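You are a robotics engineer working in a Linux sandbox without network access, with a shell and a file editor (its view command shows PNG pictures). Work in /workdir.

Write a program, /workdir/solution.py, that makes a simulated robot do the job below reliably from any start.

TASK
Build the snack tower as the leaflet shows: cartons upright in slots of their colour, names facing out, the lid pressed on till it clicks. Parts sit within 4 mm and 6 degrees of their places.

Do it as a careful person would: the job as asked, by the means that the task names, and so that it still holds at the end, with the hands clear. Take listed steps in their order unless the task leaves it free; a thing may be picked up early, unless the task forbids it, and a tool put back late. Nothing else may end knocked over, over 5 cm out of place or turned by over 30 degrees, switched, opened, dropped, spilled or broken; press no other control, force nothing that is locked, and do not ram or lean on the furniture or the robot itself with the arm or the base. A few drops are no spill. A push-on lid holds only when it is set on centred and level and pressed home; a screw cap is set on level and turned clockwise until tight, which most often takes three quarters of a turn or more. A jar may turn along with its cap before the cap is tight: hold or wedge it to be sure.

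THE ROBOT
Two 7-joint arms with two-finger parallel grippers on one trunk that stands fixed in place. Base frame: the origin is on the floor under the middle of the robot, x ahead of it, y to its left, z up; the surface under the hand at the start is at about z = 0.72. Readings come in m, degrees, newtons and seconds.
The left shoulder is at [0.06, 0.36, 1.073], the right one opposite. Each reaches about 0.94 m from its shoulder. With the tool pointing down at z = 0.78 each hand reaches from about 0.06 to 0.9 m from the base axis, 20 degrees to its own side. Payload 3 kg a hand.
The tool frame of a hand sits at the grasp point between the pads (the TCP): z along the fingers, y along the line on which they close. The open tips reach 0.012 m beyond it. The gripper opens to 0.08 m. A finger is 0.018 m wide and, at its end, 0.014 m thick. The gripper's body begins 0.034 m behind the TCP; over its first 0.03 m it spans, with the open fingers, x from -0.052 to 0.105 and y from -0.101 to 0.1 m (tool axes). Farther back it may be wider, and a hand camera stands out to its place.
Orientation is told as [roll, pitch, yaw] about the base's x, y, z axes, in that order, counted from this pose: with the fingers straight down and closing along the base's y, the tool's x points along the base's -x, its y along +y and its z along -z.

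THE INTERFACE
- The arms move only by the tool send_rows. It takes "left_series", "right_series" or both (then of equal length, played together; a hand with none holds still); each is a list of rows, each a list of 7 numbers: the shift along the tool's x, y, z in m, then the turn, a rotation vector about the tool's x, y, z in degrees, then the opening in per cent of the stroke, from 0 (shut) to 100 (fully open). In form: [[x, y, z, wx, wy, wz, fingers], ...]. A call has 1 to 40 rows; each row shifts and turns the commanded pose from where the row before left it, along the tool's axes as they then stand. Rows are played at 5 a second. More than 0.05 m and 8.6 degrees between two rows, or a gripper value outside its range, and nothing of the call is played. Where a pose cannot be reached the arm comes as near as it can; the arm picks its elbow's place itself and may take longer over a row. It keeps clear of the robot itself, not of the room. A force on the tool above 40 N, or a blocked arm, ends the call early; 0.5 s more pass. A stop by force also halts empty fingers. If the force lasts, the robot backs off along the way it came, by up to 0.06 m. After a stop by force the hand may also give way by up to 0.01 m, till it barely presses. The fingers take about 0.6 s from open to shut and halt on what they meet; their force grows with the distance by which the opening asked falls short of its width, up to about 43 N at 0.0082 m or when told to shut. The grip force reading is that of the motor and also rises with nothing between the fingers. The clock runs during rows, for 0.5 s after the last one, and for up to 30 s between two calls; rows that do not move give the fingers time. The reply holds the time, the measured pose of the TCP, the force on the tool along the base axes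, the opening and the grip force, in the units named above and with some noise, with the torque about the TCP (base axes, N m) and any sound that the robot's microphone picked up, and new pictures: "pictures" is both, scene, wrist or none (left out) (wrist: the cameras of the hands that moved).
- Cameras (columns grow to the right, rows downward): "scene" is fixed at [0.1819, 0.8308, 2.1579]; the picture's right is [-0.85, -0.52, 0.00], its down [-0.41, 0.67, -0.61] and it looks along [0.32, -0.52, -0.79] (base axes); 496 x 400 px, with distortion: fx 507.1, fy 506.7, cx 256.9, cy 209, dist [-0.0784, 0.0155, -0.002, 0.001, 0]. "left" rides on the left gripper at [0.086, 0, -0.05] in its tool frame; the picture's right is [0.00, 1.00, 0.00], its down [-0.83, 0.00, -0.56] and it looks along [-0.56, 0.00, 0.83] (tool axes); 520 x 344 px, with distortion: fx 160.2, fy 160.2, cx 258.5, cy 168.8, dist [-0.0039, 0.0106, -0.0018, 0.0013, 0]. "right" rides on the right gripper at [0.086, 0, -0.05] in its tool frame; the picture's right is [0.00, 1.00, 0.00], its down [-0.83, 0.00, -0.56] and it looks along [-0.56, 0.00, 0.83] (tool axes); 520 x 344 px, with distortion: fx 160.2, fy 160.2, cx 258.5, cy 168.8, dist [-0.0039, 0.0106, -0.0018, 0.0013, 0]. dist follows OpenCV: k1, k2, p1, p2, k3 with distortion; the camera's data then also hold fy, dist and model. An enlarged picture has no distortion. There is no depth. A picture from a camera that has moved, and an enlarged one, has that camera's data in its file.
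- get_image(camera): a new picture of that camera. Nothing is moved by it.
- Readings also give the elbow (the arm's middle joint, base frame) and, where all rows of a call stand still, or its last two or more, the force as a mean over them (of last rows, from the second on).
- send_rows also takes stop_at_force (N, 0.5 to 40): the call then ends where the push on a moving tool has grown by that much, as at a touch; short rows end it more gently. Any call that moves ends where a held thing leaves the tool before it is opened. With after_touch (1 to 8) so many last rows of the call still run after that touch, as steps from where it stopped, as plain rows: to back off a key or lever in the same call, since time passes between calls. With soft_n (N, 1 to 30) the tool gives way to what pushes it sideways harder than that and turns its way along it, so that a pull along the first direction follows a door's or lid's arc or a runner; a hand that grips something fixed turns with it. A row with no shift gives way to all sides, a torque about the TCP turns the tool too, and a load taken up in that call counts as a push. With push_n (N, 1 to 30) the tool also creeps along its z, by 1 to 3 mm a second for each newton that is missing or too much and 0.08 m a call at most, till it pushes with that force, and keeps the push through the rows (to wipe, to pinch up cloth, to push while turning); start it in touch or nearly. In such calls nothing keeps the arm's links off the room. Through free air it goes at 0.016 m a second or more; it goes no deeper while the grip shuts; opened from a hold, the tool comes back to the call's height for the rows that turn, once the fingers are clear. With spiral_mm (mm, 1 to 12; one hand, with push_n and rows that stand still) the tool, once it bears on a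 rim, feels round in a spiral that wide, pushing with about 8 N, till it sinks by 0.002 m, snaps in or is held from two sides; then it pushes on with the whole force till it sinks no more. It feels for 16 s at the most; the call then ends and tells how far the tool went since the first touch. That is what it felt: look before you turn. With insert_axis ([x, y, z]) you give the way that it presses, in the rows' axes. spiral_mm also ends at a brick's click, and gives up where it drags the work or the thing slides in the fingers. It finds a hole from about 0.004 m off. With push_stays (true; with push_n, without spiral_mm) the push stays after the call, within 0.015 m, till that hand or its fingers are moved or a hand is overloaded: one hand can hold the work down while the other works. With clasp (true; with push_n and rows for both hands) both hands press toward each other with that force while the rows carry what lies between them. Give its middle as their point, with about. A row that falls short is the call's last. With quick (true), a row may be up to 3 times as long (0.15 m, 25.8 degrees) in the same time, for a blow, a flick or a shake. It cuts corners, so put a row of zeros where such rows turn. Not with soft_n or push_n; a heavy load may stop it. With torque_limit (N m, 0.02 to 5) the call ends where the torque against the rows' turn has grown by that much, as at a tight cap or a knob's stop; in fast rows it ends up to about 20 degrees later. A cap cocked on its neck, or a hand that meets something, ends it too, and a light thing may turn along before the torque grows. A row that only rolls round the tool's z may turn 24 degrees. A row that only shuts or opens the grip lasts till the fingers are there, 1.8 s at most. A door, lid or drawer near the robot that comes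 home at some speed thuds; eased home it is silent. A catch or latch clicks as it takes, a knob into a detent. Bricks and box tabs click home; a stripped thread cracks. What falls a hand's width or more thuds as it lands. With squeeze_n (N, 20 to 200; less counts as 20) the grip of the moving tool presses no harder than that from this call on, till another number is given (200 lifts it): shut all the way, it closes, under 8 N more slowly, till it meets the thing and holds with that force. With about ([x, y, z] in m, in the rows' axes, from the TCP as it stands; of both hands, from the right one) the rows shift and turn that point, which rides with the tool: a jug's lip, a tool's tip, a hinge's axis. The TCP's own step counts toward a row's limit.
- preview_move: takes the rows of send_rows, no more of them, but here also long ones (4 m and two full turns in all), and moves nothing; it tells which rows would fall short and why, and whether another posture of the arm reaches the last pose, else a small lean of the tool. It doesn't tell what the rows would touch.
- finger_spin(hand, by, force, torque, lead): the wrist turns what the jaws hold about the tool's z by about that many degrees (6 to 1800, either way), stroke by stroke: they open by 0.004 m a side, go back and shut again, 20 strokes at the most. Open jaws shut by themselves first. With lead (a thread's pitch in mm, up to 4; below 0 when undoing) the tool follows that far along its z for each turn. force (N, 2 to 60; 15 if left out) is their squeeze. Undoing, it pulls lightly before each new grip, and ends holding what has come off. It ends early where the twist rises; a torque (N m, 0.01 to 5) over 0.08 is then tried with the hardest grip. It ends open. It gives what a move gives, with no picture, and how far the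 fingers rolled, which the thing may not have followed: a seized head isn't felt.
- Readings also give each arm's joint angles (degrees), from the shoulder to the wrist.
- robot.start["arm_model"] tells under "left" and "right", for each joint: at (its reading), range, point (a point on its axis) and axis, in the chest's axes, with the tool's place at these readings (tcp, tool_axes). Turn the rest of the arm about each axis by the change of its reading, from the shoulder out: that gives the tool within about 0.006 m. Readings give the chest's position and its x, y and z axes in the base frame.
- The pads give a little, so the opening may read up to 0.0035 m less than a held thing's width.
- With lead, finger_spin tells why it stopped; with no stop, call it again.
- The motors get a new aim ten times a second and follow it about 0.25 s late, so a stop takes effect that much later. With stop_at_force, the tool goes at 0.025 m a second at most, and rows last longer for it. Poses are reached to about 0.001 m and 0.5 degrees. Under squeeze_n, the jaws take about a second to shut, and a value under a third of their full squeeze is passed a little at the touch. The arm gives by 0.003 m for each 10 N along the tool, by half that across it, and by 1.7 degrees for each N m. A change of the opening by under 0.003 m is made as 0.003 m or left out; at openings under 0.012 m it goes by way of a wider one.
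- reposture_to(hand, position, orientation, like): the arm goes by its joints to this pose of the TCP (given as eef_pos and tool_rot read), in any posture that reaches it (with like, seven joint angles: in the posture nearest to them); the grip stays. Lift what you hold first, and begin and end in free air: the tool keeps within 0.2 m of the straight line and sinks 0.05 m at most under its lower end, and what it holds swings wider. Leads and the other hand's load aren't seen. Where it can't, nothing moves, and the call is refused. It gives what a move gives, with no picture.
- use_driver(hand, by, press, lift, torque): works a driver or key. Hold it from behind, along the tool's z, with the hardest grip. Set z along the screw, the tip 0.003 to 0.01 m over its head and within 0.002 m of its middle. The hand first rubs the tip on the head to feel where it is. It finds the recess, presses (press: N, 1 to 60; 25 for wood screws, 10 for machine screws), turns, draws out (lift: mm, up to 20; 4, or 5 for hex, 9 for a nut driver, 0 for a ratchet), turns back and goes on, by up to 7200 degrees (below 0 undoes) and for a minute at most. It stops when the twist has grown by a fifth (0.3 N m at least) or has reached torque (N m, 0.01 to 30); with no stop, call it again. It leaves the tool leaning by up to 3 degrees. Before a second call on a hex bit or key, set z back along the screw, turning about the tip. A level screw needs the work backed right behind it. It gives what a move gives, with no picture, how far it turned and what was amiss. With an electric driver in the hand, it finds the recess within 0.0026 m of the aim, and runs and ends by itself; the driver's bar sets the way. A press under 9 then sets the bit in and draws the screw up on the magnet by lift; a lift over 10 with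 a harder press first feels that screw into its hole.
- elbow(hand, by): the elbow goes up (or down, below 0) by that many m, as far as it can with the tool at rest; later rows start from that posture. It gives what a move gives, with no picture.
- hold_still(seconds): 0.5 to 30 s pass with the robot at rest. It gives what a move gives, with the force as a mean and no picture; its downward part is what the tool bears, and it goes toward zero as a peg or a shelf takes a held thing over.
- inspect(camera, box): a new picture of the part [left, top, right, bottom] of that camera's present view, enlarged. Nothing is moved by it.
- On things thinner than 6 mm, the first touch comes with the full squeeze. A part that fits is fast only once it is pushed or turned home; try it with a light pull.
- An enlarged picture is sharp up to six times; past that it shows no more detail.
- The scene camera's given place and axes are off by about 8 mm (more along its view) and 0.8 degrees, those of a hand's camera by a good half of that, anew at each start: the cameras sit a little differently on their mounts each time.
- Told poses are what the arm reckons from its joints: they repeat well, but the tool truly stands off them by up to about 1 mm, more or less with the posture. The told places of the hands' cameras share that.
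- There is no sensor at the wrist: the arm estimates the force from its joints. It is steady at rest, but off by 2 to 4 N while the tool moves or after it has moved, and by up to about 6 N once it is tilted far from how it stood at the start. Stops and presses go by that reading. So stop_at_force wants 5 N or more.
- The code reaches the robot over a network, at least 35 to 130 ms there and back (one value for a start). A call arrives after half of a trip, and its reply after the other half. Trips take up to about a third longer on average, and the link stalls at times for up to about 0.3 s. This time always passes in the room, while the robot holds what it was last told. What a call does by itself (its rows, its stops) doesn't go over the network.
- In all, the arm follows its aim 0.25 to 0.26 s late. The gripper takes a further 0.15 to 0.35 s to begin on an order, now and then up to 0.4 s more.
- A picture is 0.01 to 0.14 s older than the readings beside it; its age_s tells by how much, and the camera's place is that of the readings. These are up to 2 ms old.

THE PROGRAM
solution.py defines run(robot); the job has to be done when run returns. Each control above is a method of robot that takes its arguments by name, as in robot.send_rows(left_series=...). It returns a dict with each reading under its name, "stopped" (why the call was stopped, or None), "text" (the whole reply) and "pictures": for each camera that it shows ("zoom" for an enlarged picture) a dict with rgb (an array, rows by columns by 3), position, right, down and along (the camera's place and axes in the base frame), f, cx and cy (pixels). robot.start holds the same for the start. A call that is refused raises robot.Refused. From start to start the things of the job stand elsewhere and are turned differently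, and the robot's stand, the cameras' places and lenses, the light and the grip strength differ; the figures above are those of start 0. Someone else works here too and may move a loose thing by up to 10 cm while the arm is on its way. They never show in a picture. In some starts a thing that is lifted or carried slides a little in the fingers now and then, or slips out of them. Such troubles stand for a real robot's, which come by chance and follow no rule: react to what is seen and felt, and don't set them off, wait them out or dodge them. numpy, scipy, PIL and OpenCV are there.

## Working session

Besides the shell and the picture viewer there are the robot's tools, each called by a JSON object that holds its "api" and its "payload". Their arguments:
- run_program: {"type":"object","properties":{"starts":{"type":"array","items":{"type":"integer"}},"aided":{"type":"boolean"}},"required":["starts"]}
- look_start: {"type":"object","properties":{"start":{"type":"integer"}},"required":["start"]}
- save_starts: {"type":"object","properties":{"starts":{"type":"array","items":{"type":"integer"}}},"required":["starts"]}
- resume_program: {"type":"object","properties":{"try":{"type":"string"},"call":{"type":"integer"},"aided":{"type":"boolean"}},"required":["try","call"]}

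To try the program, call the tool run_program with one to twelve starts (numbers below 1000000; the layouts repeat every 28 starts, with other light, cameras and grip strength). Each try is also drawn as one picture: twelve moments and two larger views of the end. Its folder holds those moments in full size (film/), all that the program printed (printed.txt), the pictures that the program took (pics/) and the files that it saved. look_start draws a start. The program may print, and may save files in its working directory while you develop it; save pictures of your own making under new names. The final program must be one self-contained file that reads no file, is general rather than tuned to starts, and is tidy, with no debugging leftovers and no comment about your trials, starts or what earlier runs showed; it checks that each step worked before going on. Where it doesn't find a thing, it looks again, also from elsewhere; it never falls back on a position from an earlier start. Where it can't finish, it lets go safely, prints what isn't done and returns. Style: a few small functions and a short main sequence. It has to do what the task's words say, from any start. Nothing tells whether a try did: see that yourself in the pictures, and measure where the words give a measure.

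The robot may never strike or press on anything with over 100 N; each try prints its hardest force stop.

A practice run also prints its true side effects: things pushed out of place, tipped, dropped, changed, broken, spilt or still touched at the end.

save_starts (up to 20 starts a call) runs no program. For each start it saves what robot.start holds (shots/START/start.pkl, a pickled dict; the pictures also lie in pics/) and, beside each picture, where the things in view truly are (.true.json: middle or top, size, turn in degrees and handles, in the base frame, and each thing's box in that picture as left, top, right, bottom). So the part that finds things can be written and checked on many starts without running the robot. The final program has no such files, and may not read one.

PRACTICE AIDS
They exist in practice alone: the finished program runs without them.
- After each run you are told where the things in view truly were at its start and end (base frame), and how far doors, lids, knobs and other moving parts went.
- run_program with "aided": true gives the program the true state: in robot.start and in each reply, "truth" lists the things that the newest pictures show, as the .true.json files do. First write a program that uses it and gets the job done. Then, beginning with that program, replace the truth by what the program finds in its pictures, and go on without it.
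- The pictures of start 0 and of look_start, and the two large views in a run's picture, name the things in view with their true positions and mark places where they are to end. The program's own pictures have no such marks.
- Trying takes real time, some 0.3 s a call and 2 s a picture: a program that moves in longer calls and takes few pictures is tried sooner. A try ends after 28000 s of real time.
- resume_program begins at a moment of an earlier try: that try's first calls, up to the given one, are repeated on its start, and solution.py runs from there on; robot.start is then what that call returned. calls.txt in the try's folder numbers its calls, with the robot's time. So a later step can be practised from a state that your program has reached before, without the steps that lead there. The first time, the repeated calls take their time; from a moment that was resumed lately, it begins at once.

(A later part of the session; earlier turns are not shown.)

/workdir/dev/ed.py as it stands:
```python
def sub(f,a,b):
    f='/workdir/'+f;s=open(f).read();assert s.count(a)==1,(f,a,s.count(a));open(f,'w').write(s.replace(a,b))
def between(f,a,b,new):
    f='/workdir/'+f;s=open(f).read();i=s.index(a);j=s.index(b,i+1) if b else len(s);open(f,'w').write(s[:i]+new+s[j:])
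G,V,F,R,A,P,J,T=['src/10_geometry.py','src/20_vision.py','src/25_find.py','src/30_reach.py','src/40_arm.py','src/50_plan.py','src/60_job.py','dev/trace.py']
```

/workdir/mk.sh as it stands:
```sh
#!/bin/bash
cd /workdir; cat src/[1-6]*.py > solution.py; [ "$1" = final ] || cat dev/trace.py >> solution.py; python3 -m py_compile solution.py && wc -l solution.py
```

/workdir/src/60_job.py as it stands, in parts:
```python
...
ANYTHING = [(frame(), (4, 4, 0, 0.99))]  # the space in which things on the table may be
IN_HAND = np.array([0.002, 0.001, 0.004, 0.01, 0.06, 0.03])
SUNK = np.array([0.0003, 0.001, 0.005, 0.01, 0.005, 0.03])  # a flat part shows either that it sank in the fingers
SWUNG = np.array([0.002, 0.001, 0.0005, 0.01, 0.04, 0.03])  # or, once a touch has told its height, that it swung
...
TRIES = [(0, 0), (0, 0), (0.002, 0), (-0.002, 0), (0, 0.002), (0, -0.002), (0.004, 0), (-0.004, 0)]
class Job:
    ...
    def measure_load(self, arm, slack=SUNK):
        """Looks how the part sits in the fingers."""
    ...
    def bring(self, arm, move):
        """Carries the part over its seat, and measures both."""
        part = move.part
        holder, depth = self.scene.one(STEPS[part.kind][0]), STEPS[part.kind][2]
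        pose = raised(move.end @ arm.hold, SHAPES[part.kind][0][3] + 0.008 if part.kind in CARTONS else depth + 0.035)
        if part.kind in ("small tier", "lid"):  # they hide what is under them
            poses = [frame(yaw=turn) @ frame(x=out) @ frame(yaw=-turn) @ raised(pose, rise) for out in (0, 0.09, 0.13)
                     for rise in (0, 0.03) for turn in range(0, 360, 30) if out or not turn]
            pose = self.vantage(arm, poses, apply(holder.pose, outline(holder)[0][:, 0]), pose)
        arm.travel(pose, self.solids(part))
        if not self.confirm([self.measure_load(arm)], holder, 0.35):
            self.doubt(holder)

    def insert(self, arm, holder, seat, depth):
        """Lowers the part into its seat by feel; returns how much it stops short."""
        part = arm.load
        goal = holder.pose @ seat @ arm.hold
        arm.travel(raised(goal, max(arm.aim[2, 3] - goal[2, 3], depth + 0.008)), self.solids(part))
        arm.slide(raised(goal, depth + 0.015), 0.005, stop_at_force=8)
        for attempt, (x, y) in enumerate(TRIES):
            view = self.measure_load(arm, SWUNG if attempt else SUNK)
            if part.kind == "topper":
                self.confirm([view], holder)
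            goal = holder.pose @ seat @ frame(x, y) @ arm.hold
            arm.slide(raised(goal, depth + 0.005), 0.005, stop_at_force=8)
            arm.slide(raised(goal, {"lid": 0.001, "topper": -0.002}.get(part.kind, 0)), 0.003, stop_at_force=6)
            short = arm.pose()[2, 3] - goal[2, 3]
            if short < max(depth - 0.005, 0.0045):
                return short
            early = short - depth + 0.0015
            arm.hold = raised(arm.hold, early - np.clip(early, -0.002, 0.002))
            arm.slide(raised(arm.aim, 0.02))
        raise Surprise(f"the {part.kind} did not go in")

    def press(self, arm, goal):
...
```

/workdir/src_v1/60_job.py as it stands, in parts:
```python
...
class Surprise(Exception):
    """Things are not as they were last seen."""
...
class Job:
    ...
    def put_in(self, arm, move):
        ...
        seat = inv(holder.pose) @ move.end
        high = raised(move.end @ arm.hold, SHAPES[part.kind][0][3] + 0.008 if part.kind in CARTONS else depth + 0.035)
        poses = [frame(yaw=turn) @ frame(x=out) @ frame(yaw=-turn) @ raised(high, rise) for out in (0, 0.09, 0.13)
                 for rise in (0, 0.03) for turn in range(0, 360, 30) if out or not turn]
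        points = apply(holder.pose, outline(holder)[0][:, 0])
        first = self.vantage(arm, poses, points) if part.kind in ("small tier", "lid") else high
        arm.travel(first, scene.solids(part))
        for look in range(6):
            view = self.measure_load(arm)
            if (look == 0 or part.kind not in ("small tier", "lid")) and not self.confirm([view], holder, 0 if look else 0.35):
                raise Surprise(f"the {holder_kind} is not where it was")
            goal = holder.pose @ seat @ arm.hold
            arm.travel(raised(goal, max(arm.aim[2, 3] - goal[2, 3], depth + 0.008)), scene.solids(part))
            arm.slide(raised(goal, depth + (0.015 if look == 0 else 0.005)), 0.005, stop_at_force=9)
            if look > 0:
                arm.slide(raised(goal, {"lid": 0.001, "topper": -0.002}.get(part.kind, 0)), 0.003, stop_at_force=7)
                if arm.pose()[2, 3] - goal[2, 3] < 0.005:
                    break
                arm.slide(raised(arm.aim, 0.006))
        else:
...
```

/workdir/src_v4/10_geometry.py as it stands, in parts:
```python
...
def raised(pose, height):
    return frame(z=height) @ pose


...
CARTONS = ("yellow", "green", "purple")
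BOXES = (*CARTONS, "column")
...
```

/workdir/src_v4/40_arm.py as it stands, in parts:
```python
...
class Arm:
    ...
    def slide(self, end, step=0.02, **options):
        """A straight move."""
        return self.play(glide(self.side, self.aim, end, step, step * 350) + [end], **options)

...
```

```bash
cd /workdir && cat > /tmp/e.py <<'EOF'
import sys; sys.path.insert(0,'dev')
from ed import *
sub(J,"+ 0.008 if part.kind in CARTONS else depth + 0.035)","+ 0.008 if part.kind in BOXES else depth + 0.035)")
sub(J,"IN_HAND = np.array([0.002, 0.001, 0.004, 0.01, 0.06, 0.03])","IN_HAND = np.array([0.002, 0.001, 0.004, 0.01, 0.03, 0.03])")
sub(J,'''        for attempt, (x, y) in enumerate(TRIES):
            view = self.measure_load(arm, SWUNG if attempt else SUNK)
            if part.kind == "topper":
''','''        for attempt, (x, y) in enumerate(TRIES):
            view = self.measure_load(arm, SWUNG if attempt else SUNK)
            hold = hold if attempt else arm.hold
            if part.kind == "topper":
''')
sub(J,'''            arm.hold = raised(arm.hold, early - np.clip(early, -0.002, 0.002))
''','''            arm.hold = hold = raised(hold, early - np.clip(early, -0.002, 0.002))
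''')
EOF
python3 /tmp/e.py && ./mk.sh && cat dev/trace.py | head -80 && cat dev/retries.py
```

```text
1519 solution.py


# ======== development logger
import pickle, time, traceback
_F=open('log.txt','w');_V=[];_T={};_R=[None]
_KIND={'large':'large tier','yellow':'yellow','green':'green','gold':'column','small':'small tier','purple':'purple','round':'lid','pink':'topper'}
def _log(*a): print('%6.1f'%_R[0].clock,*a,file=_F,flush=True)
def _p(P):
    t=np.degrees(np.arccos(np.clip(abs(P[2,2]),0,1)))
    return '(%.4f %.4f %.4f y%.1f t%.1f)'%(*P[:3,3],yaw_of(P),t)
def _d(a,b):
    s=inv(a)@b;return '[%.1f %.1f %.1f | %.1f %.1f %.1f]'%(*(s[:3,3]*1000),*Rotation.from_matrix(s[:3,:3]).as_rotvec(degrees=True))
class _Robot:
    def __init__(s,r): s.r=r;s.Refused=r.Refused;s.start=r.start;s.clock=0;s.truth=None;s.n=0;s.seen=[];s.pos={n:np.zeros(3) for n in SIDES}
    def __getattr__(s,k):
        def call(**kw):
            r=getattr(s.r,k)(**kw);s.clock=r.get('clock',s.clock);s.n+=1
            s.pos={n:r.get(n+'_eef_pos',s.pos[n]) for n in SIDES}
            if r.get('truth'):
                s.truth=r['truth'];job=_T.get('job')
                for t in s.truth:
                    if t['name'].split()[0] not in _KIND: continue
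                    c=np.array(t['centre']);old=[o for n,o in s.seen if n==t['name']]
                    if not old or min(np.linalg.norm(c-o) for o in old)>.004:
                        s.seen.append((t['name'],c))
                        if s.n>18 and c[2]<.79 and min(np.linalg.norm(np.array(r.get(n+'_eef_pos',s.pos[n]))-c) for n in SIDES)>.1 and (c[2]<.765 or t.get('tilt')):
                            _log('MOVED call',s.n,t['name'],t['centre'],t['yaw'],'tilt',t.get('tilt'))
            if k=='elbow': _log('    elbow',kw['hand'],r[kw['hand']+'_elbow'],r[kw['hand']+'_joint angles'])
            if k=='reposture_to': _log('REPOSTURE',kw['hand'],r['stopped'])
            if k=='send_rows':
                n='left' if 'left_series' in kw else 'right'
                if r[n+'_joint angles'][3]<34: _log('    STRETCHED',n,r[n+'_joint angles'])
                if r['stopped'] or r.get('heard') or abs(np.array(r[n+'_ft_force'])).max()>6: _log('    !call',s.n,n,'stopped:',r['stopped'],'heard:',r.get('heard'),'F',r[n+'_ft_force'],r[n+'_eef_pos'],'gap',r[n+'_finger_gap'])
            return r
        return call
_look=Arm.look
def _look2(self,*a,**k):
    v=_look(self,*a,**k);v.n=len(_V)
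    _V.append(dict(arm=self.name,rgb=v.rgb.astype(np.uint8),told=v.told,focal=v.focal,middle=v.middle,tool=self.pose(),gap=self.gap(),mount=self.mount,truth=_R[0].truth,call=_R[0].n,
        parts=[(p.kind,p.pose,p.seat) for p in _T['job'].scene.parts] if _T['job'].scene else []))
    _log('  view',v.n,'call',_R[0].n,self.name,_p(self.pose()@DOWN),'gap',self.gap(),'elb %.0f'%(1000*np.linalg.norm(posture(self.side,self.pose())[1]-self.reply[self.name+'_elbow'])),'aimerr',_d(self.aim,self.pose()));return v
Arm.look=_look2
def _err(part):
    tr=''
    if _R[0].truth and part.kind in ORDER:
        c=apply(part.pose,np.array([[0,-.009*(part.kind=='large tier'),(SHAPES[part.kind][-1][3] if part.kind!='topper' else .109)/2]]))[0]
        T=[t for t in _R[0].truth if _KIND.get(t['name'].split()[0])==part.kind]
        if T: t=min(T,key=lambda t:np.linalg.norm(t['centre']-c));tr='ERR %s yaw %.0f tilt %s/%.0f'%(((c-t['centre'])*1000).round(1),wrap(yaw_of(part.pose)-t['yaw']),t.get('tilt'),np.degrees(np.arccos(min(1,part.pose[2,2]))))
    return tr
_fit=fit
def fit(views,part,others,*a,**k):
    before=part.pose;r=_fit(views,part,others,*a,**k);who=[f.name for f in traceback.extract_stack(limit=5)[:-1] if f.name not in('match','likeness','<listcomp>')][-1]
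    if who in('find_fallen','<genexpr>') or who=='check_around' and not r<.4 or len(views)>3 and r>.65 and who in('find','confirm','update'): return r
    _log('    fit',who,part.kind,'%.2f'%r,_d(before,part.pose),_err(part));return r
_col=coloured
def coloured(views,points,colour,solids):
    r=_col(views,points,colour,solids)
    if r<.6 and len(points)==28 and len(views)<4: _log('    colour',colour,'%.2f'%r,len(views))
    return r
_ff=find_fallen
def find_fallen(views,kind,*a):
    r=_ff(views,kind,*a);_log('FALLEN',kind,*[_p(p.pose)+_err(p) for p in r]);return r
_ct=contrasts
def contrasts(views,part,*a):
    r=_ct(views,part,*a)
    if len(views)==1: _log('    contrasts',part.kind,r.round(2))
    return r
def _wrap(name):
    f=getattr(Job,name)
    def g(self,*a,**k):
        _T['job']=self;m=[x for x in a if isinstance(x,Move) and x.part]
        _log(name,*(['%s cost %.1f side %d tilt %.0f w%.0f'%(m[0].part.kind,m[0].cost,m[0].grip.side,np.degrees(np.arccos(min(1,-m[0].grip.hold[2,2]))),m[0].grip.width*1000),_p(m[0].part.pose),'->',m[0].seat,_p(m[0].end)] if m and name in('take','slide_tier') else []),'call',_R[0].n)
        try: return f(self,*a,**k)
        except (Surprise,Stuck) as e:
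            if not getattr(e,'told',0): e.told=1;_log('RAISED',type(e).__name__,e)
            raise
    setattr(Job,name,g)
for _n in 'first_survey survey take slide_tier put_in put_down study stand_up press empty_hands withdraw'.split(): _wrap(_n)
_ml=Job.measure_load
def _ml2(self,arm,*a,**k):
import sys
for r in sys.argv[1:]:
    o=[];k=None;n=0
    for l in list(open(f'{r}/log.txt'))+['0 take end 0 0 0 0 0 0 0']:
        w=l.split()
        if w[1:2]==['take']:
            if k and n>2 and seat: o.append('%s:%d'%(k,n-2))
            k=w[2]+w[9 if w[2]!='small' else 10];n=0;seat='None' not in l
        if 'hold change' in l: n+=1
    print(r.split('/')[-1],*o)
```

```bash
cd /workdir && cat > /tmp/e.py <<'EOF'
import sys; sys.path.insert(0,'dev')
from ed import *
sub(J,'''        for attempt, (x, y) in enumerate(TRIES):
            view = self.measure_load(arm, SWUNG if attempt else SUNK)
            hold = hold if attempt else arm.hold
''','''        view = self.measure_load(arm)
        hold = arm.hold
        for x, y in TRIES:
''')
sub(J,'''            arm.slide(raised(arm.aim, 0.02))
        raise Surprise(f"the {part.kind} did not go in")''','''            arm.slide(raised(arm.aim, 0.02))
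            view = self.measure_load(arm, SWUNG)
        raise Surprise(f"the {part.kind} did not go in")''')
EOF
python3 /tmp/e.py && ./mk.sh && sed -n '/def insert/,/def press/p' src/60_job.py
```

```text
1520 solution.py
    def insert(self, arm, holder, seat, depth):
        """Lowers the part into its seat by feel; returns how much it stops short."""
        part = arm.load
        goal = holder.pose @ seat @ arm.hold
        arm.travel(raised(goal, max(arm.aim[2, 3] - goal[2, 3], depth + 0.008)), self.solids(part))
        arm.slide(raised(goal, depth + 0.015), 0.005, stop_at_force=8)
        view = self.measure_load(arm)
        hold = arm.hold
        for x, y in TRIES:
            if part.kind == "topper":
                self.confirm([view], holder)
            goal = holder.pose @ seat @ frame(x, y) @ arm.hold
            arm.slide(raised(goal, depth + 0.005), 0.005, stop_at_force=8)
            arm.slide(raised(goal, {"lid": 0.001, "topper": -0.002}.get(part.kind, 0)), 0.003, stop_at_force=6)
            short = arm.pose()[2, 3] - goal[2, 3]
            if short < max(depth - 0.005, 0.0045):
                return short
            early = short - depth + 0.0015
            arm.hold = hold = raised(hold, early - np.clip(early, -0.002, 0.002))
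            arm.slide(raised(arm.aim, 0.02))
            view = self.measure_load(arm, SWUNG)
        raise Surprise(f"the {part.kind} did not go in")

    def press(self, arm, goal):
```

{"api": "run_program", "payload": {"starts": [42,43,47,48,44,45], "aided": true}}

```text
start 42: the program ran to its end; ended at 807 s after 400 calls; force stops 0; side effects: none; picture: runs/037_start42/film.png
truly, at the start (base frame, m): large round tier middle [0.754, -0.105, 0.731], turned -91.0 degrees; yellow wafer carton middle [0.605, -0.158, 0.764], turned -82.0 degrees; green cracker carton middle [0.567, 0.109, 0.764], turned -106.0 degrees; yellow wafer carton middle [0.574, -0.019, 0.764], turned 42.0 degrees; green cracker carton middle [0.545, -0.111, 0.764], turned 78.0 degrees; yellow wafer carton middle [0.884, 0.071, 0.764], turned 32.0 degrees; green cracker carton middle [0.615, 0.165, 0.764], turned -6.0 degrees; gold square column middle [0.786, 0.088, 0.771], turned 121.0 degrees; small round tier middle [0.793, -0.385, 0.762], turned 105.0 degrees; purple sweet carton middle [0.522, -0.251, 0.755], turned -22.0 degrees; purple sweet carton middle [0.674, -0.386, 0.755], turned 93.0 degrees; purple sweet carton middle [0.545, -0.182, 0.755], turned 176.0 degrees; purple sweet carton middle [0.575, -0.439, 0.755], turned 54.0 degrees; pink thank-you topper middle [0.626, -0.395, 0.78], turned -90.0 degrees; round lid with gold knob middle [0.625, -0.27, 0.738], turned -90.0 degrees; banknote on a skewer middle [0.602, -0.55, 0.849], turned -90.0 degrees
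truly, at the end (base frame, m): large round tier middle [0.754, -0.106, 0.731], turned -91.0 degrees; yellow wafer carton middle [0.698, -0.105, 0.77], turned -91.0 degrees; green cracker carton middle [0.73, -0.162, 0.77], turned -32.0 degrees; yellow wafer carton middle [0.797, -0.05, 0.77], turned 149.0 degrees; green cracker carton middle [0.731, -0.048, 0.77], turned -151.0 degrees; yellow wafer carton middle [0.794, -0.163, 0.77], turned 29.0 degrees; green cracker carton middle [0.828, -0.107, 0.77], turned 89.0 degrees; gold square column middle [0.763, -0.106, 0.777], turned 88.0 degrees; small round tier middle [0.763, -0.106, 0.858], turned -2.0 degrees; purple sweet carton middle [0.761, -0.145, 0.857], turned -2.0 degrees; purple sweet carton middle [0.765, -0.066, 0.857], turned 178.0 degrees; purple sweet carton middle [0.724, -0.104, 0.857], turned -92.0 degrees; purple sweet carton middle [0.802, -0.107, 0.857], turned 87.0 degrees; pink thank-you topper middle [0.764, -0.106, 0.96], turned -93.0 degrees; round lid with gold knob middle [0.763, -0.106, 0.912], turned -139.0 degrees; banknote on a skewer middle [0.542, -0.595, 0.849], turned -90.0 degrees
Looking again: the yellow is not where it was
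Looking again: stopped in row 4 (left hand): the held thing left the tool; the commanded pose is now the measured one
The tower is built.
real 604s cpu 42s views 102

start 43: the program ran to its end; ended at 785 s after 374 calls; force stops 0; side effects: none; picture: runs/037_start43/film.png
truly, at the start (base frame, m): large round tier middle [0.796, -0.07, 0.731], turned -90.0 degrees; yellow wafer carton middle [0.541, -0.209, 0.764], turned -162.0 degrees; green cracker carton middle [0.65, -0.046, 0.764], turned -142.0 degrees; yellow wafer carton middle [0.775, 0.111, 0.764], turned -94.0 degrees; green cracker carton middle [0.613, 0.055, 0.764], turned 105.0 degrees; yellow wafer carton middle [0.679, 0.063, 0.764], turned -100.0 degrees; green cracker carton middle [0.599, 0.137, 0.764], turned 97.0 degrees; gold square column middle [0.568, -0.095, 0.771], turned -158.0 degrees; small round tier middle [0.834, -0.32, 0.762], turned 6.0 degrees; purple sweet carton middle [0.606, -0.393, 0.755], turned 133.0 degrees; purple sweet carton middle [0.766, -0.214, 0.755], turned -151.0 degrees; purple sweet carton middle [0.568, -0.016, 0.755], turned -105.0 degrees; purple sweet carton middle [0.727, -0.391, 0.755], turned -141.0 degrees; pink thank-you topper middle [0.676, -0.345, 0.78], turned -90.0 degrees; round lid with gold knob middle [0.642, -0.226, 0.738], turned -86.0 degrees; banknote on a skewer middle [0.652, -0.5, 0.849], turned -90.0 degrees
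truly, at the end (base frame, m): large round tier middle [0.75, 0.023, 0.731], turned -108.0 degrees; yellow wafer carton middle [0.772, -0.044, 0.77], turned 12.0 degrees; green cracker carton middle [0.82, 0.0, 0.77], turned 72.0 degrees; yellow wafer carton middle [0.807, 0.064, 0.77], turned 133.0 degrees; green cracker carton middle [0.709, -0.024, 0.77], turned -47.0 degrees; yellow wafer carton middle [0.696, 0.04, 0.77], turned -108.0 degrees; green cracker carton middle [0.745, 0.083, 0.77], turned -167.0 degrees; gold square column middle [0.758, 0.02, 0.777], turned 162.0 degrees; small round tier middle [0.758, 0.02, 0.858], turned -108.0 degrees; purple sweet carton middle [0.721, 0.033, 0.857], turned -108.0 degrees; purple sweet carton middle [0.746, -0.017, 0.857], turned -18.0 degrees; purple sweet carton middle [0.77, 0.057, 0.857], turned 162.0 degrees; purple sweet carton middle [0.795, 0.008, 0.857], turned 72.0 degrees; pink thank-you topper middle [0.759, 0.021, 0.96], turned -108.0 degrees; round lid with gold knob middle [0.758, 0.02, 0.912], turned 166.0 degrees; banknote on a skewer middle [0.592, -0.545, 0.849], turned -90.0 degrees
Looking again: the large tier is not where it was
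The tower is built.
real 572s cpu 49s views 94

start 47: the program ran to its end; ended at 550 s after 295 calls; force stops 0; side effects: none; picture: runs/037_start47/film.png
truly, at the start (base frame, m): large round tier middle [0.751, -0.134, 0.731], turned -93.0 degrees; yellow wafer carton middle [0.654, 0.044, 0.764], turned 77.0 degrees; green cracker carton middle [0.634, 0.132, 0.764], turned -36.0 degrees; yellow wafer carton middle [0.728, 0.179, 0.764], turned 150.0 degrees; green cracker carton middle [0.561, 0.084, 0.764], turned -5.0 degrees; yellow wafer carton middle [0.742, 0.107, 0.764], turned 146.0 degrees; green cracker carton middle [0.702, 0.016, 0.764], turned 82.0 degrees; gold square column middle [0.839, 0.029, 0.771], turned -88.0 degrees; small round tier middle [0.773, -0.428, 0.762], turned 175.0 degrees; purple sweet carton middle [0.537, -0.138, 0.755], turned -170.0 degrees; purple sweet carton middle [0.665, -0.411, 0.755], turned 105.0 degrees; purple sweet carton middle [0.507, -0.392, 0.755], turned -66.0 degrees; purple sweet carton middle [0.582, -0.474, 0.755], turned -25.0 degrees; pink thank-you topper middle [0.626, -0.395, 0.78], turned -90.0 degrees; round lid with gold knob middle [0.55, -0.267, 0.738], turned 162.0 degrees; banknote on a skewer middle [0.602, -0.55, 0.849], turned -90.0 degrees
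truly, at the end (base frame, m): large round tier middle [0.751, -0.134, 0.731], turned -92.0 degrees; yellow wafer carton middle [0.79, -0.192, 0.77], turned 28.0 degrees; green cracker carton middle [0.724, -0.189, 0.77], turned -33.0 degrees; yellow wafer carton middle [0.694, -0.131, 0.77], turned -92.0 degrees; green cracker carton middle [0.73, -0.077, 0.77], turned -153.0 degrees; yellow wafer carton middle [0.794, -0.079, 0.77], turned 148.0 degrees; green cracker carton middle [0.824, -0.137, 0.77], turned 87.0 degrees; gold square column middle [0.759, -0.134, 0.777], turned -2.0 degrees; small round tier middle [0.759, -0.135, 0.858], turned 88.0 degrees; purple sweet carton middle [0.721, -0.133, 0.857], turned -92.0 degrees; purple sweet carton middle [0.761, -0.096, 0.857], turned 178.0 degrees; purple sweet carton middle [0.758, -0.174, 0.857], turned -2.0 degrees; purple sweet carton middle [0.799, -0.137, 0.857], turned 88.0 degrees; pink thank-you topper middle [0.76, -0.134, 0.96], turned -93.0 degrees; round lid with gold knob middle [0.759, -0.135, 0.912], turned 112.0 degrees; banknote on a skewer middle [0.542, -0.595, 0.849], turned -90.0 degrees
The tower is built.
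real 433s cpu 29s views 75

start 48: the program ran to its end; ended at 1136 s after 552 calls; force stops 0; side effects: none; picture: runs/037_start48/film.png
truly, at the start (base frame, m): large round tier middle [0.696, -0.07, 0.731], turned -90.0 degrees; yellow wafer carton middle [0.545, 0.079, 0.764], turned 174.0 degrees; green cracker carton middle [0.452, 0.077, 0.764], turned 85.0 degrees; yellow wafer carton middle [0.717, 0.107, 0.764], turned -20.0 degrees; green cracker carton middle [0.513, -0.025, 0.764], turned -74.0 degrees; yellow wafer carton middle [0.593, 0.159, 0.764], turned 160.0 degrees; green cracker carton middle [0.438, 0.17, 0.764], turned -80.0 degrees; gold square column middle [0.505, 0.193, 0.771], turned -139.0 degrees; small round tier middle [0.698, -0.368, 0.762], turned -81.0 degrees; purple sweet carton middle [0.526, -0.315, 0.755], turned -165.0 degrees; purple sweet carton middle [0.463, -0.372, 0.755], turned -73.0 degrees; purple sweet carton middle [0.543, -0.085, 0.755], turned 30.0 degrees; purple sweet carton middle [0.531, -0.379, 0.755], turned -108.0 degrees; pink thank-you topper middle [0.576, -0.345, 0.78], turned -90.0 degrees; round lid with gold knob middle [0.547, -0.233, 0.738], turned -90.0 degrees; banknote on a skewer middle [0.552, -0.5, 0.849], turned -90.0 degrees
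truly, at the end (base frame, m): large round tier middle [0.696, -0.07, 0.731], turned -90.0 degrees; yellow wafer carton middle [0.737, -0.125, 0.77], turned 30.0 degrees; green cracker carton middle [0.771, -0.069, 0.77], turned 90.0 degrees; yellow wafer carton middle [0.639, -0.069, 0.77], turned -90.0 degrees; green cracker carton middle [0.672, -0.013, 0.77], turned -150.0 degrees; yellow wafer carton middle [0.738, -0.013, 0.77], turned 150.0 degrees; green cracker carton middle [0.672, -0.127, 0.77], turned -30.0 degrees; gold square column middle [0.705, -0.07, 0.777], turned 90.0 degrees; small round tier middle [0.705, -0.07, 0.858], turned 179.0 degrees; purple sweet carton middle [0.705, -0.032, 0.857], turned 179.0 degrees; purple sweet carton middle [0.704, -0.109, 0.857], turned -1.0 degrees; purple sweet carton middle [0.666, -0.069, 0.857], turned -91.0 degrees; purple sweet carton middle [0.743, -0.07, 0.857], turned 89.0 degrees; pink thank-you topper middle [0.706, -0.069, 0.96], turned -92.0 degrees; round lid with gold knob middle [0.705, -0.07, 0.912], turned 172.0 degrees; banknote on a skewer middle [0.492, -0.545, 0.849], turned -90.0 degrees
Looking again: stopped in row 5 (left hand): the held thing left the tool; the commanded pose is now the measured one
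Looking again: stopped in row 4 (right hand): the held thing left the tool; the commanded pose is now the measured one
Looking again: the small tier is not where it was
Looking again: stopped in row 4 (right hand): the held thing left the tool; the commanded pose is now the measured one
Looking again: the purple is not where it was
Looking again: stopped in row 4 (left hand): the held thing left the tool; the commanded pose is now the measured one
The tower is built.
real 849s cpu 118s views 147

start 44: the program ran to its end; ended at 581 s after 296 calls; force stops 0; side effects: none; picture: runs/037_start44/film.png
truly, at the start (base frame, m): large round tier middle [0.696, 0.03, 0.731], turned -90.0 degrees; yellow wafer carton middle [0.546, 0.006, 0.764], turned 138.0 degrees; green cracker carton middle [0.761, 0.229, 0.764], turned -161.0 degrees; yellow wafer carton middle [0.546, 0.104, 0.764], turned -113.0 degrees; green cracker carton middle [0.511, 0.255, 0.764], turned -91.0 degrees; yellow wafer carton middle [0.678, 0.298, 0.764], turned 40.0 degrees; green cracker carton middle [0.47, 0.173, 0.764], turned 123.0 degrees; gold square column middle [0.564, 0.182, 0.771], turned 173.0 degrees; small round tier middle [0.734, -0.257, 0.762], turned 89.0 degrees; purple sweet carton middle [0.532, -0.225, 0.755], turned -148.0 degrees; purple sweet carton middle [0.693, 0.199, 0.755], turned 10.0 degrees; purple sweet carton middle [0.537, -0.304, 0.755], turned 64.0 degrees; purple sweet carton middle [0.47, -0.016, 0.755], turned 35.0 degrees; pink thank-you topper middle [0.576, -0.245, 0.78], turned -90.0 degrees; round lid with gold knob middle [0.584, -0.122, 0.738], turned -91.0 degrees; banknote on a skewer middle [0.552, -0.4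, 0.849], turned -90.0 degrees
truly, at the end (base frame, m): large round tier middle [0.696, 0.03, 0.731], turned -90.0 degrees; yellow wafer carton middle [0.738, -0.026, 0.77], turned 31.0 degrees; green cracker carton middle [0.769, 0.03, 0.77], turned 91.0 degrees; yellow wafer carton middle [0.64, 0.03, 0.77], turned -88.0 degrees; green cracker carton middle [0.672, 0.088, 0.77], turned -149.0 degrees; yellow wafer carton middle [0.737, 0.087, 0.77], turned 150.0 degrees; green cracker carton middle [0.672, -0.027, 0.77], turned -30.0 degrees; gold square column middle [0.705, 0.03, 0.777], turned -180.0 degrees; small round tier middle [0.705, 0.03, 0.858], turned 0.0 degrees; purple sweet carton middle [0.705, 0.069, 0.857], turned -180.0 degrees; purple sweet carton middle [0.667, 0.03, 0.857], turned -90.0 degrees; purple sweet carton middle [0.745, 0.03, 0.857], turned 90.0 degrees; purple sweet carton middle [0.706, -0.009, 0.857], turned 0.0 degrees; pink thank-you topper middle [0.705, 0.029, 0.96], turned -91.0 degrees; round lid with gold knob middle [0.705, 0.03, 0.912], turned 178.0 degrees; banknote on a skewer middle [0.492, -0.445, 0.849], turned -90.0 degrees
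The tower is built.
real 443s cpu 30s views 75

start 45: the program ran to its end; ended at 555 s after 292 calls; force stops 0; side effects: none; picture: runs/037_start45/film.png
truly, at the start (base frame, m): large round tier middle [0.73, -0.118, 0.731], turned -91.0 degrees; yellow wafer carton middle [0.545, -0.159, 0.764], turned -11.0 degrees; green cracker carton middle [0.506, 0.149, 0.764], turned -103.0 degrees; yellow wafer carton middle [0.858, 0.08, 0.764], turned 64.0 degrees; green cracker carton middle [0.55, 0.051, 0.764], turned -147.0 degrees; yellow wafer carton middle [0.757, 0.056, 0.764], turned 161.0 degrees; green cracker carton middle [0.637, 0.159, 0.764], turned -34.0 degrees; gold square column middle [0.618, 0.068, 0.771], turned -23.0 degrees; small round tier middle [0.782, -0.393, 0.762], turned -179.0 degrees; purple sweet carton middle [0.632, 0.001, 0.755], turned 168.0 degrees; purple sweet carton middle [0.517, -0.083, 0.755], turned -23.0 degrees; purple sweet carton middle [0.8, -0.286, 0.755], turned -107.0 degrees; purple sweet carton middle [0.581, -0.451, 0.755], turned 159.0 degrees; pink thank-you topper middle [0.626, -0.396, 0.78], turned -90.0 degrees; round lid with gold knob middle [0.644, -0.283, 0.738], turned -97.0 degrees; banknote on a skewer middle [0.602, -0.55, 0.849], turned -90.0 degrees
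truly, at the end (base frame, m): large round tier middle [0.73, -0.118, 0.731], turned -91.0 degrees; yellow wafer carton middle [0.77, -0.174, 0.77], turned 28.0 degrees; green cracker carton middle [0.705, -0.175, 0.77], turned -31.0 degrees; yellow wafer carton middle [0.771, -0.063, 0.77], turned 149.0 degrees; green cracker carton middle [0.707, -0.062, 0.77], turned -151.0 degrees; yellow wafer carton middle [0.673, -0.118, 0.77], turned -91.0 degrees; green cracker carton middle [0.803, -0.12, 0.77], turned 89.0 degrees; gold square column middle [0.738, -0.118, 0.777], turned 178.0 degrees; small round tier middle [0.738, -0.119, 0.858], turned 88.0 degrees; purple sweet carton middle [0.777, -0.12, 0.857], turned 88.0 degrees; purple sweet carton middle [0.7, -0.118, 0.857], turned -92.0 degrees; purple sweet carton middle [0.737, -0.158, 0.857], turned -2.0 degrees; purple sweet carton middle [0.74, -0.08, 0.857], turned 179.0 degrees; pink thank-you topper middle [0.739, -0.12, 0.96], turned -90.0 degrees; round lid with gold knob middle [0.738, -0.119, 0.912], turned -144.0 degrees; banknote on a skewer middle [0.542, -0.595, 0.849], turned -90.0 degrees
The tower is built.
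real 433s cpu 30s views 75
```

```bash
cd /workdir && python3 dev/retries.py runs/037_* && for s in 43 48 42; do echo == $s; grep -E "RAISED|MOVED|FALLEN|slide_tier|survey|heard: [^N]" runs/037_start$s/log.txt | cut -c1-220 | head -40; done
```

```text
037_start42 greenw20:1 columnw36:3
037_start43
037_start44
037_start45
037_start47
037_start48
== 43
   0.0 first_survey call 0
  78.7     fit first_survey large tier 0.89 [-0.1 0.2 0.0 | 0.0 0.0 0.0] ERR [14.  -8.2  0. ] yaw 120 tilt 0/0
  78.7 slide_tier large tier cost 6.6 side -1 tilt 10 w0 (0.8055 -0.0704 0.7200 y-90.1 t0.0) -> None (0.7605 -0.0904 0.7200 y-30.1 t0.0) call 32
 106.2 RAISED Surprise the large tier is not where it was
 106.2 survey call 40
 223.3 slide_tier large tier cost 12.4 side -1 tilt 20 w0 (0.8167 -0.0195 0.7200 y-90.7 t0.0) -> None (0.7567 0.0205 0.7200 y-110.7 t0.0) call 89
 241.8     fit slide_tier large tier 0.93 [0.3 2.0 0.0 | 0.0 0.0 2.3] ERR [ 0.2 -0.6  0. ] yaw -0 tilt 0/0
 736.5     !call 345 right stopped: None heard: snap F [-0.6, 1.6, 14.3] [0.7594, 0.0199, 0.9232] gap 0.0225
== 48
   0.0 first_survey call 0
  82.1     fit first_survey large tier 0.89 [-0.2 -0.2 0.0 | 0.0 0.0 0.0] ERR [13.7 -6.4  0. ] yaw 120 tilt 0/0
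  98.8 RAISED Surprise stopped in row 5 (left hand): the held thing left the tool; the commanded pose is now the measured one
  98.8 survey call 43
 100.3 MOVED call 44 yellow wafer carton [0.712, 0.107, 0.764] -22.0 tilt 0
 195.0 RAISED Surprise stopped in row 4 (right hand): the held thing left the tool; the commanded pose is now the measured one
 195.0 survey call 89
 443.1 RAISED Surprise the small tier is not where it was
 443.1 survey call 222
 588.8 MOVED call 299 purple sweet carton [0.515, -0.431, 0.739] -107.0 tilt 90
 588.8 RAISED Surprise stopped in row 4 (right hand): the held thing left the tool; the commanded pose is now the measured one
 588.8 survey call 299
 628.3 FALLEN purple (0.5058 -0.4632 0.7390 y-106.4 t90.0)ERR [ 0.7  1.4 -0. ] yaw 1 tilt 90/90
 741.9 RAISED Surprise the purple is not where it was
 753.7 survey call 367
 825.0 RAISED Surprise stopped in row 4 (left hand): the held thing left the tool; the commanded pose is now the measured one
 825.0 survey call 396
 862.1 FALLEN purple (0.4644 0.0670 0.7390 y59.1 t90.0)ERR [-0.6  0.   0. ] yaw 78 tilt 90/90
1076.4     !call 518 left stopped: None heard: snap F [1.2, 2.4, 13.2] [0.7045, -0.0692, 0.923] gap 0.0222
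== 42
   0.0 first_survey call 0
  83.8     fit first_survey large tier 0.89 [0.1 -0.1 0.0 | 0.0 0.0 0.0] ERR [13.1 -7.7  0. ] yaw 120 tilt 0/0
 182.6 RAISED Surprise the yellow is not where it was
 182.6 survey call 81
 584.2 RAISED Surprise stopped in row 4 (left hand): the held thing left the tool; the commanded pose is now the measured one
 584.2 survey call 282
 757.2     !call 371 right stopped: None heard: snap F [-1.1, -1.6, 19.6] [0.7632, -0.1051, 0.9233] gap 0.023
```

View /workdir/runs/037_start48/film.png

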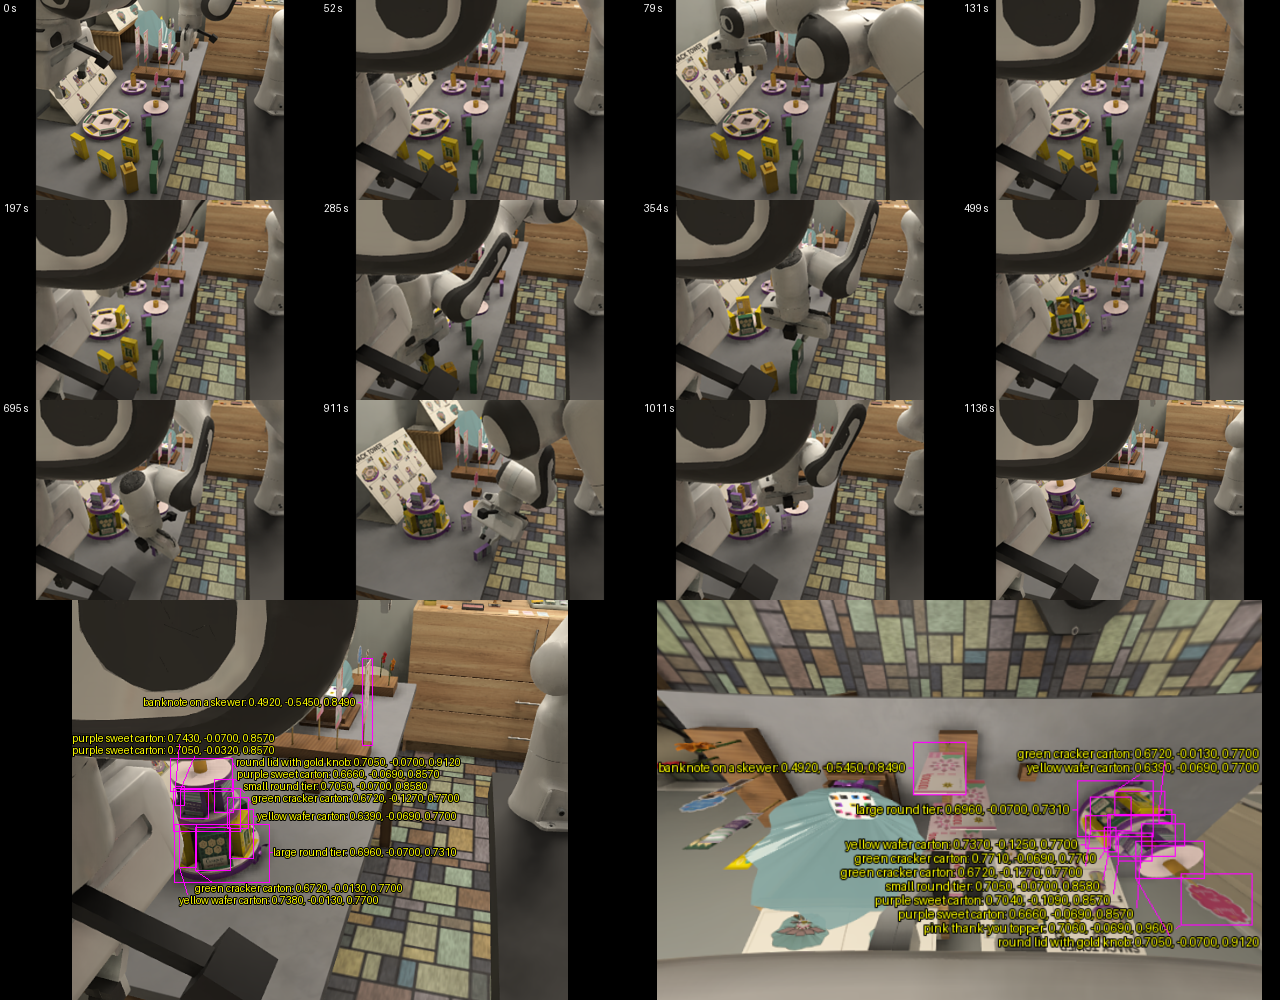

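```bash
cd /workdir && awk '/take column/{p=1} /take small/{p=0} p' runs/037_start42/log.txt | cut -c1-210; sed -n 80,100p dev/trace.py
```

```text
 420.3 take column cost 1.5 side 1 tilt 20 w36 (0.7860 0.0888 0.7200 y30.7 t0.0) -> 0 (0.7628 -0.1048 0.7260 y-1.3 t0.0) call 197
 433.9   view 53 call 200 left (0.7873 0.0893 0.8457 y30.7 t19.8) gap 0.0474 elb 17 aimerr [-0.0 0.0 0.0 | -0.0 0.0 -0.0]
 433.9     fit confirm column 0.79 [0.5 -0.6 0.0 | 0.0 0.0 -0.4] ERR [0.7 0.6 0.5] yaw -91 tilt 0/0
 439.7 put_in call 203
 443.6   view 54 call 205 left (0.7633 -0.1046 0.9036 y-0.9 t20.3) gap 0.036 elb 3 aimerr [-0.5 0.1 -0.3 | 0.0 -0.2 -0.3]
 443.6     fit measure_load column 0.94 [-4.1 -0.2 -0.6 | -0.1 3.3 -0.2] ERR [ 0.3  0.2 -0.6] yaw -90 tilt 0/3
 443.6     hold change [-4.1 -0.2 -0.6 | -0.1 3.3 -0.2] ERR [ 0.3  0.2 -0.6] yaw -90 tilt 0/3
 443.6     fit confirm large tier 0.83 [0.2 0.3 0.0 | 0.0 0.0 0.0] ERR [0.  1.2 0. ] yaw -0 tilt 0/0
 448.6   view 55 call 208 left (0.7631 -0.1045 0.8361 y-0.9 t23.2) gap 0.036 elb 1 aimerr [-0.2 0.3 0.6 | 0.1 0.1 -0.1]
 448.6     fit measure_load column 0.94 [-1.0 0.4 -0.3 | 0.2 0.1 0.1] ERR [-1.4  0.6 -1.3] yaw -90 tilt 3/0
 448.6     hold change [-1.0 0.4 -0.3 | 0.2 0.1 0.1] ERR [-1.4  0.6 -1.3] yaw -90 tilt 3/0
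 452.0     !call 210 left stopped: stopped in row 6 (left hand): the force on the tool changed by as much as was asked; the commanded pose now lies on the row's line, as far along as the tool got heard: None F 
 453.3   view 56 call 212 left (0.7633 -0.1044 0.8378 y-0.9 t23.2) gap 0.036 elb 1 aimerr [0.3 -0.1 0.3 | 0.0 -0.0 0.0]
 453.3     fit measure_load column 0.94 [-0.1 -0.2 0.1 | 0.0 0.1 0.3] ERR [-1.3  0.5 -1.4] yaw -90 tilt 3/0
 453.3     hold change [-0.1 -0.2 0.1 | 0.0 0.1 0.3] ERR [-1.3  0.5 -1.4] yaw -90 tilt 3/0
 456.7     !call 214 left stopped: stopped in row 6 (left hand): the force on the tool changed by as much as was asked; the commanded pose now lies on the row's line, as far along as the tool got heard: None F 
 458.0   view 57 call 216 left (0.7632 -0.1056 0.8385 y-1.5 t23.5) gap 0.036 elb 2 aimerr [0.1 -0.0 0.0 | 0.0 0.0 0.0]
 458.0     fit measure_load column 0.93 [1.5 -0.1 -0.0 | 0.1 -0.2 0.2] ERR [ 0.1 -0.6 -0.8] yaw -90 tilt 3/1
 458.0     hold change [1.5 -0.1 -0.0 | 0.1 -0.2 0.2] ERR [ 0.1 -0.6 -0.8] yaw -90 tilt 3/1
 461.5     !call 218 left stopped: stopped in row 6 (left hand): the force on the tool changed by as much as was asked; the commanded pose now lies on the row's line, as far along as the tool got heard: None F 
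 462.9   view 58 call 220 left (0.7644 -0.1051 0.8396 y-1.4 t23.3) gap 0.036 elb 1 aimerr [-0.1 0.0 -0.0 | -0.0 -0.1 0.0]
 462.9     fit measure_load column 0.93 [1.5 -0.0 0.4 | 0.2 -0.2 0.2] ERR [ 0.3 -0.3 -1.3] yaw -90 tilt 3/0
 462.9     hold change [1.5 -0.0 0.4 | 0.2 -0.2 0.2] ERR [ 0.3 -0.3 -1.3] yaw -90 tilt 3/0
 470.8   view 59 call 226 left (0.7600 -0.1045 0.8503 y-1.4 t23.3) gap 0.042 elb 1 aimerr [0.2 0.1 0.0 | 0.0 -0.0 0.0]
 470.8     fit put_in column 0.67 [-0.1 1.1 -0.1 | 0.7 0.2 0.0] ERR [ 0.5 -0.2  0.4] yaw 180 tilt 0/1
def _ml2(self,arm,*a,**k):
    h=arm.hold;v=_ml(self,arm,*a,**k);part=arm.load;P=arm.pose()@inv(arm.hold)
    _log('    hold change',_d(inv(h),inv(arm.hold)),_err(Part(part.kind,P)));return v
Job.measure_load=_ml2
_run=run
def run(robot):
    _R[0]=_Robot(robot);t=time.time()
    try: _run(_R[0])
    except Exception: _log(traceback.format_exc());print(traceback.format_exc()[-600:])
    print('real %.0fs cpu %.0fs views %d'%(time.time()-t,time.process_time(),len(_V)))
    for v in _V: v['rgb']=cv2.imencode('.jpg',v['rgb'],[1,97,cv2.IMWRITE_JPEG_SAMPLING_FACTOR,cv2.IMWRITE_JPEG_SAMPLING_FACTOR_444])[1]
    pickle.dump(dict(views=_V,grey={a.name:a.grey for a in _T['job'].arms.values()},mount={a.name:a.mount for a in _T['job'].arms.values()}),open('log.pkl','wb'))
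```

```bash
cd /workdir && for r in runs/03[0-7]_*; do [ -f $r/log.txt ] && awk -v r=${r#runs/} '/take column/{p=1;n=0;t=$8" "$9} /take small/{p=0} p&&/hold change/{n++; if(n<=1){$1="";$2="";$3="";print r,t,$0}}' $r/log.txt; done | cut -c1-150; cat dev/lv.py
```

```text
031_start57 tilt 30    [-3.5 -0.1 -0.3 | 0.2 2.5 -0.0] ERR [-0.4 -0.6 -0.5] yaw -90 tilt 1/3
031_start58 tilt 0    [-0.3 -0.2 1.6 | -0.6 -0.2 0.2] ERR [-0.7 0.8 0.8] yaw 90 tilt 0/1
031_start61 tilt 10    [0.1 0.1 0.6 | -0.2 0.3 -0.0] ERR [ 0.2 -0.4 0.8] yaw -0 tilt 0/0
031_start63 tilt 10    [-0.5 -0.6 0.2 | -0.1 -0.2 -0.1] ERR [ 0.7 -1.1 0.8] yaw 90 tilt 0/0
032_start56 tilt 0    [0.3 -0.1 0.4 | -0.4 -0.1 -0.2] ERR [0.1 0.5 1.1] yaw -1 tilt 0/1
032_start67 tilt 0    [0.7 -0.3 -2.3 | -0.1 0.1 -0.1] ERR [ 0.1 -2. -1.7] yaw -0 tilt 0/0
032_start67 tilt 95    [-1.9 -6.1 -4.3 | -2.1 1.4 0.0] ERR [ 1.6 -3.1 -4.3] yaw 0 tilt 90/88
032_start67 tilt 35    [-0.7 -0.4 -0.2 | -1.1 -0.2 0.3] ERR [-0.2 -0.1 0. ] yaw 1 tilt 0/1
033_start84 tilt 0    [0.1 0.9 0.3 | 0.6 -0.4 -0.1] ERR [1.2 1.3 0.4] yaw 0 tilt 0/1
033_start85 tilt 30    [-1.6 0.1 0.6 | -0.1 0.5 -0.3] ERR [-0.2 0. 0.6] yaw -91 tilt 0/0
033_start86 tilt 0    [-0.2 -0.4 0.3 | -0.5 -0.2 0.7] ERR [-0.6 0.1 0.6] yaw 90 tilt 0/1
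033_start88 tilt 10    [0.3 -0.5 0.5 | -0.6 -0.2 -0.2] ERR [1.2 0.4 0.6] yaw 0 tilt 1/1
033_start89 tilt 10    [0.2 -0.1 1.9 | -0.4 -0.1 0.1] ERR [ 0.3 -0. 1.4] yaw 0 tilt 0/0
033_start90 tilt 10    [-0.4 0.9 0.8 | 0.4 -0.6 0.1] ERR [-0.8 -2.1 0.7] yaw -180 tilt 1/1
033_start91 tilt 10    [-0.7 -0.4 0.1 | 0.1 -0.0 -0.2] ERR [0.2 0.1 0.6] yaw 90 tilt 0/0
033_start92 tilt 10    [1.2 0.5 -0.8 | -0.2 -0.2 0.6] ERR [-1.1 -2.4 -0.2] yaw -179 tilt 0/0
033_start93 tilt 0    [0.4 0.3 0.6 | 0.2 -0.3 -0.2] ERR [ 1.4 -0.1 0.6] yaw -0 tilt 0/1
033_start93 tilt 0    [0.1 0.3 -0.1 | 0.1 -0.1 -0.4] ERR [ 1. -0.6 0.3] yaw -1 tilt 0/0
033_start94 tilt 10    [0.6 0.3 -0.4 | -0.2 -0.2 0.1] ERR [-0.5 1.3 0.4] yaw -90 tilt 0/0
033_start95 tilt 0    [-0.1 -0.4 1.0 | -0.6 -0.1 0.4] ERR [-0.2 1.1 0.6] yaw -180 tilt 0/1
034_start115 tilt 10    [-0.0 0.7 0.2 | 0.2 0.1 -0.8] ERR [ 0.2 0.4 -0. ] yaw 179 tilt 0/0
034_start84 tilt 0    [-0.5 1.2 -0.2 | 0.6 -0.1 0.1] ERR [1.5 0.7 0. ] yaw 0 tilt 0/1
034_start87 tilt 10    [-0.2 0.9 0.1 | 0.5 -0.1 0.5] ERR [0.1 0.8 0.7] yaw -180 tilt 0/1
034_start88 tilt 10    [-0.1 0.4 0.5 | -0.2 0.1 0.1] ERR [1. 0.4 0.4] yaw 0 tilt 0/0
036_start14 tilt 20    [0.4 -0.2 1.2 | -0.4 -0.4 0.5] ERR [0.9 0.2 0.2] yaw -90 tilt 0/1
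036_start15 tilt 10    [0.6 0.1 -0.3 | -0.0 -0.4 -0.2] ERR [-0.3 0.3 0.7] yaw 180 tilt 0/0
036_start19 tilt 30    [-0.4 0.6 1.2 | -0.2 -0.5 0.1] ERR [-0.4 0.9 0.3] yaw 91 tilt 0/1
037_start42 tilt 20    [-4.1 -0.2 -0.6 | -0.1 3.3 -0.2] ERR [ 0.3 0.2 -0.6] yaw -90 tilt 0/3
037_start43 tilt 0    [2.0 -0.1 -1.2 | 0.1 -0.7 -0.6] ERR [ 1.9 -0.9 0.1] yaw 179 tilt 0/1
037_start44 tilt 10    [-0.2 -1.6 0.4 | -0.4 0.0 -0.1] ERR [0.9 0. 1.1] yaw -90 tilt 0/0
037_start45 tilt 0    [-0.2 1.0 0.2 | 1.1 0.1 -0.1] ERR [ 0.3 -0.2 0.6] yaw 89 tilt 0/1
037_start47 tilt 30    [-0.6 -0.1 0.4 | -0.1 -0.5 -0.0] ERR [-0.7 0.3 0.6] yaw 90 tilt 0/1
037_start48 tilt 0    [0.6 0.1 -0.2 | 0.8 -0.0 -0.5] ERR [0.3 0.5 0.2] yaw 180 tilt 0/1
# load logged views
from common import *
def logged(run):
    D=pickle.load(open(f'/workdir/runs/{run}/log.pkl','rb'))
    arms={n:FakeArm(n) for n in SIDES}
    for n in arms: arms[n].mount=D['mount'][n];arms[n].grey=D['grey'][n]
    V=[]
    for v in D['views']:
        t=v['told'];rgb=cv2.imdecode(v['rgb'],1)
        pic=dict(rgb=rgb,f=v['focal'],cx=v['middle'][0],cy=v['middle'][1],position=t[:3,3],right=t[:3,0],down=t[:3,1],along=t[:3,2])
        w=View(arms[v['arm']],pic,v['tool'],v['gap']);w.tool=v['tool'];w.gap=v['gap'];w.truth=v['truth'];w.call=v['call']
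        w.parts=[]
        for k,p,s in v['parts']:
            q=Part(k,p);q.seat=s;w.parts.append(q)
        V.append(w)
    return V
if __name__=='__main__':
    V=logged(sys.argv[1]);sc=float(sys.argv[2]);ims=[]
    for i in sys.argv[3:]:
        v=V[int(i)];im=overlay(v,v.parts,sc);cv2.putText(im,i,(5,20),0,.7,(255,0,0),2);ims.append(im)
    n=1 if len(ims)==1 else 2
    while len(ims)%n: ims.append(ims[0]*0)
    cv2.imwrite('/workdir/o.png',np.vstack([np.hstack(ims[i:i+n]) for i in range(0,len(ims),n)]))
```

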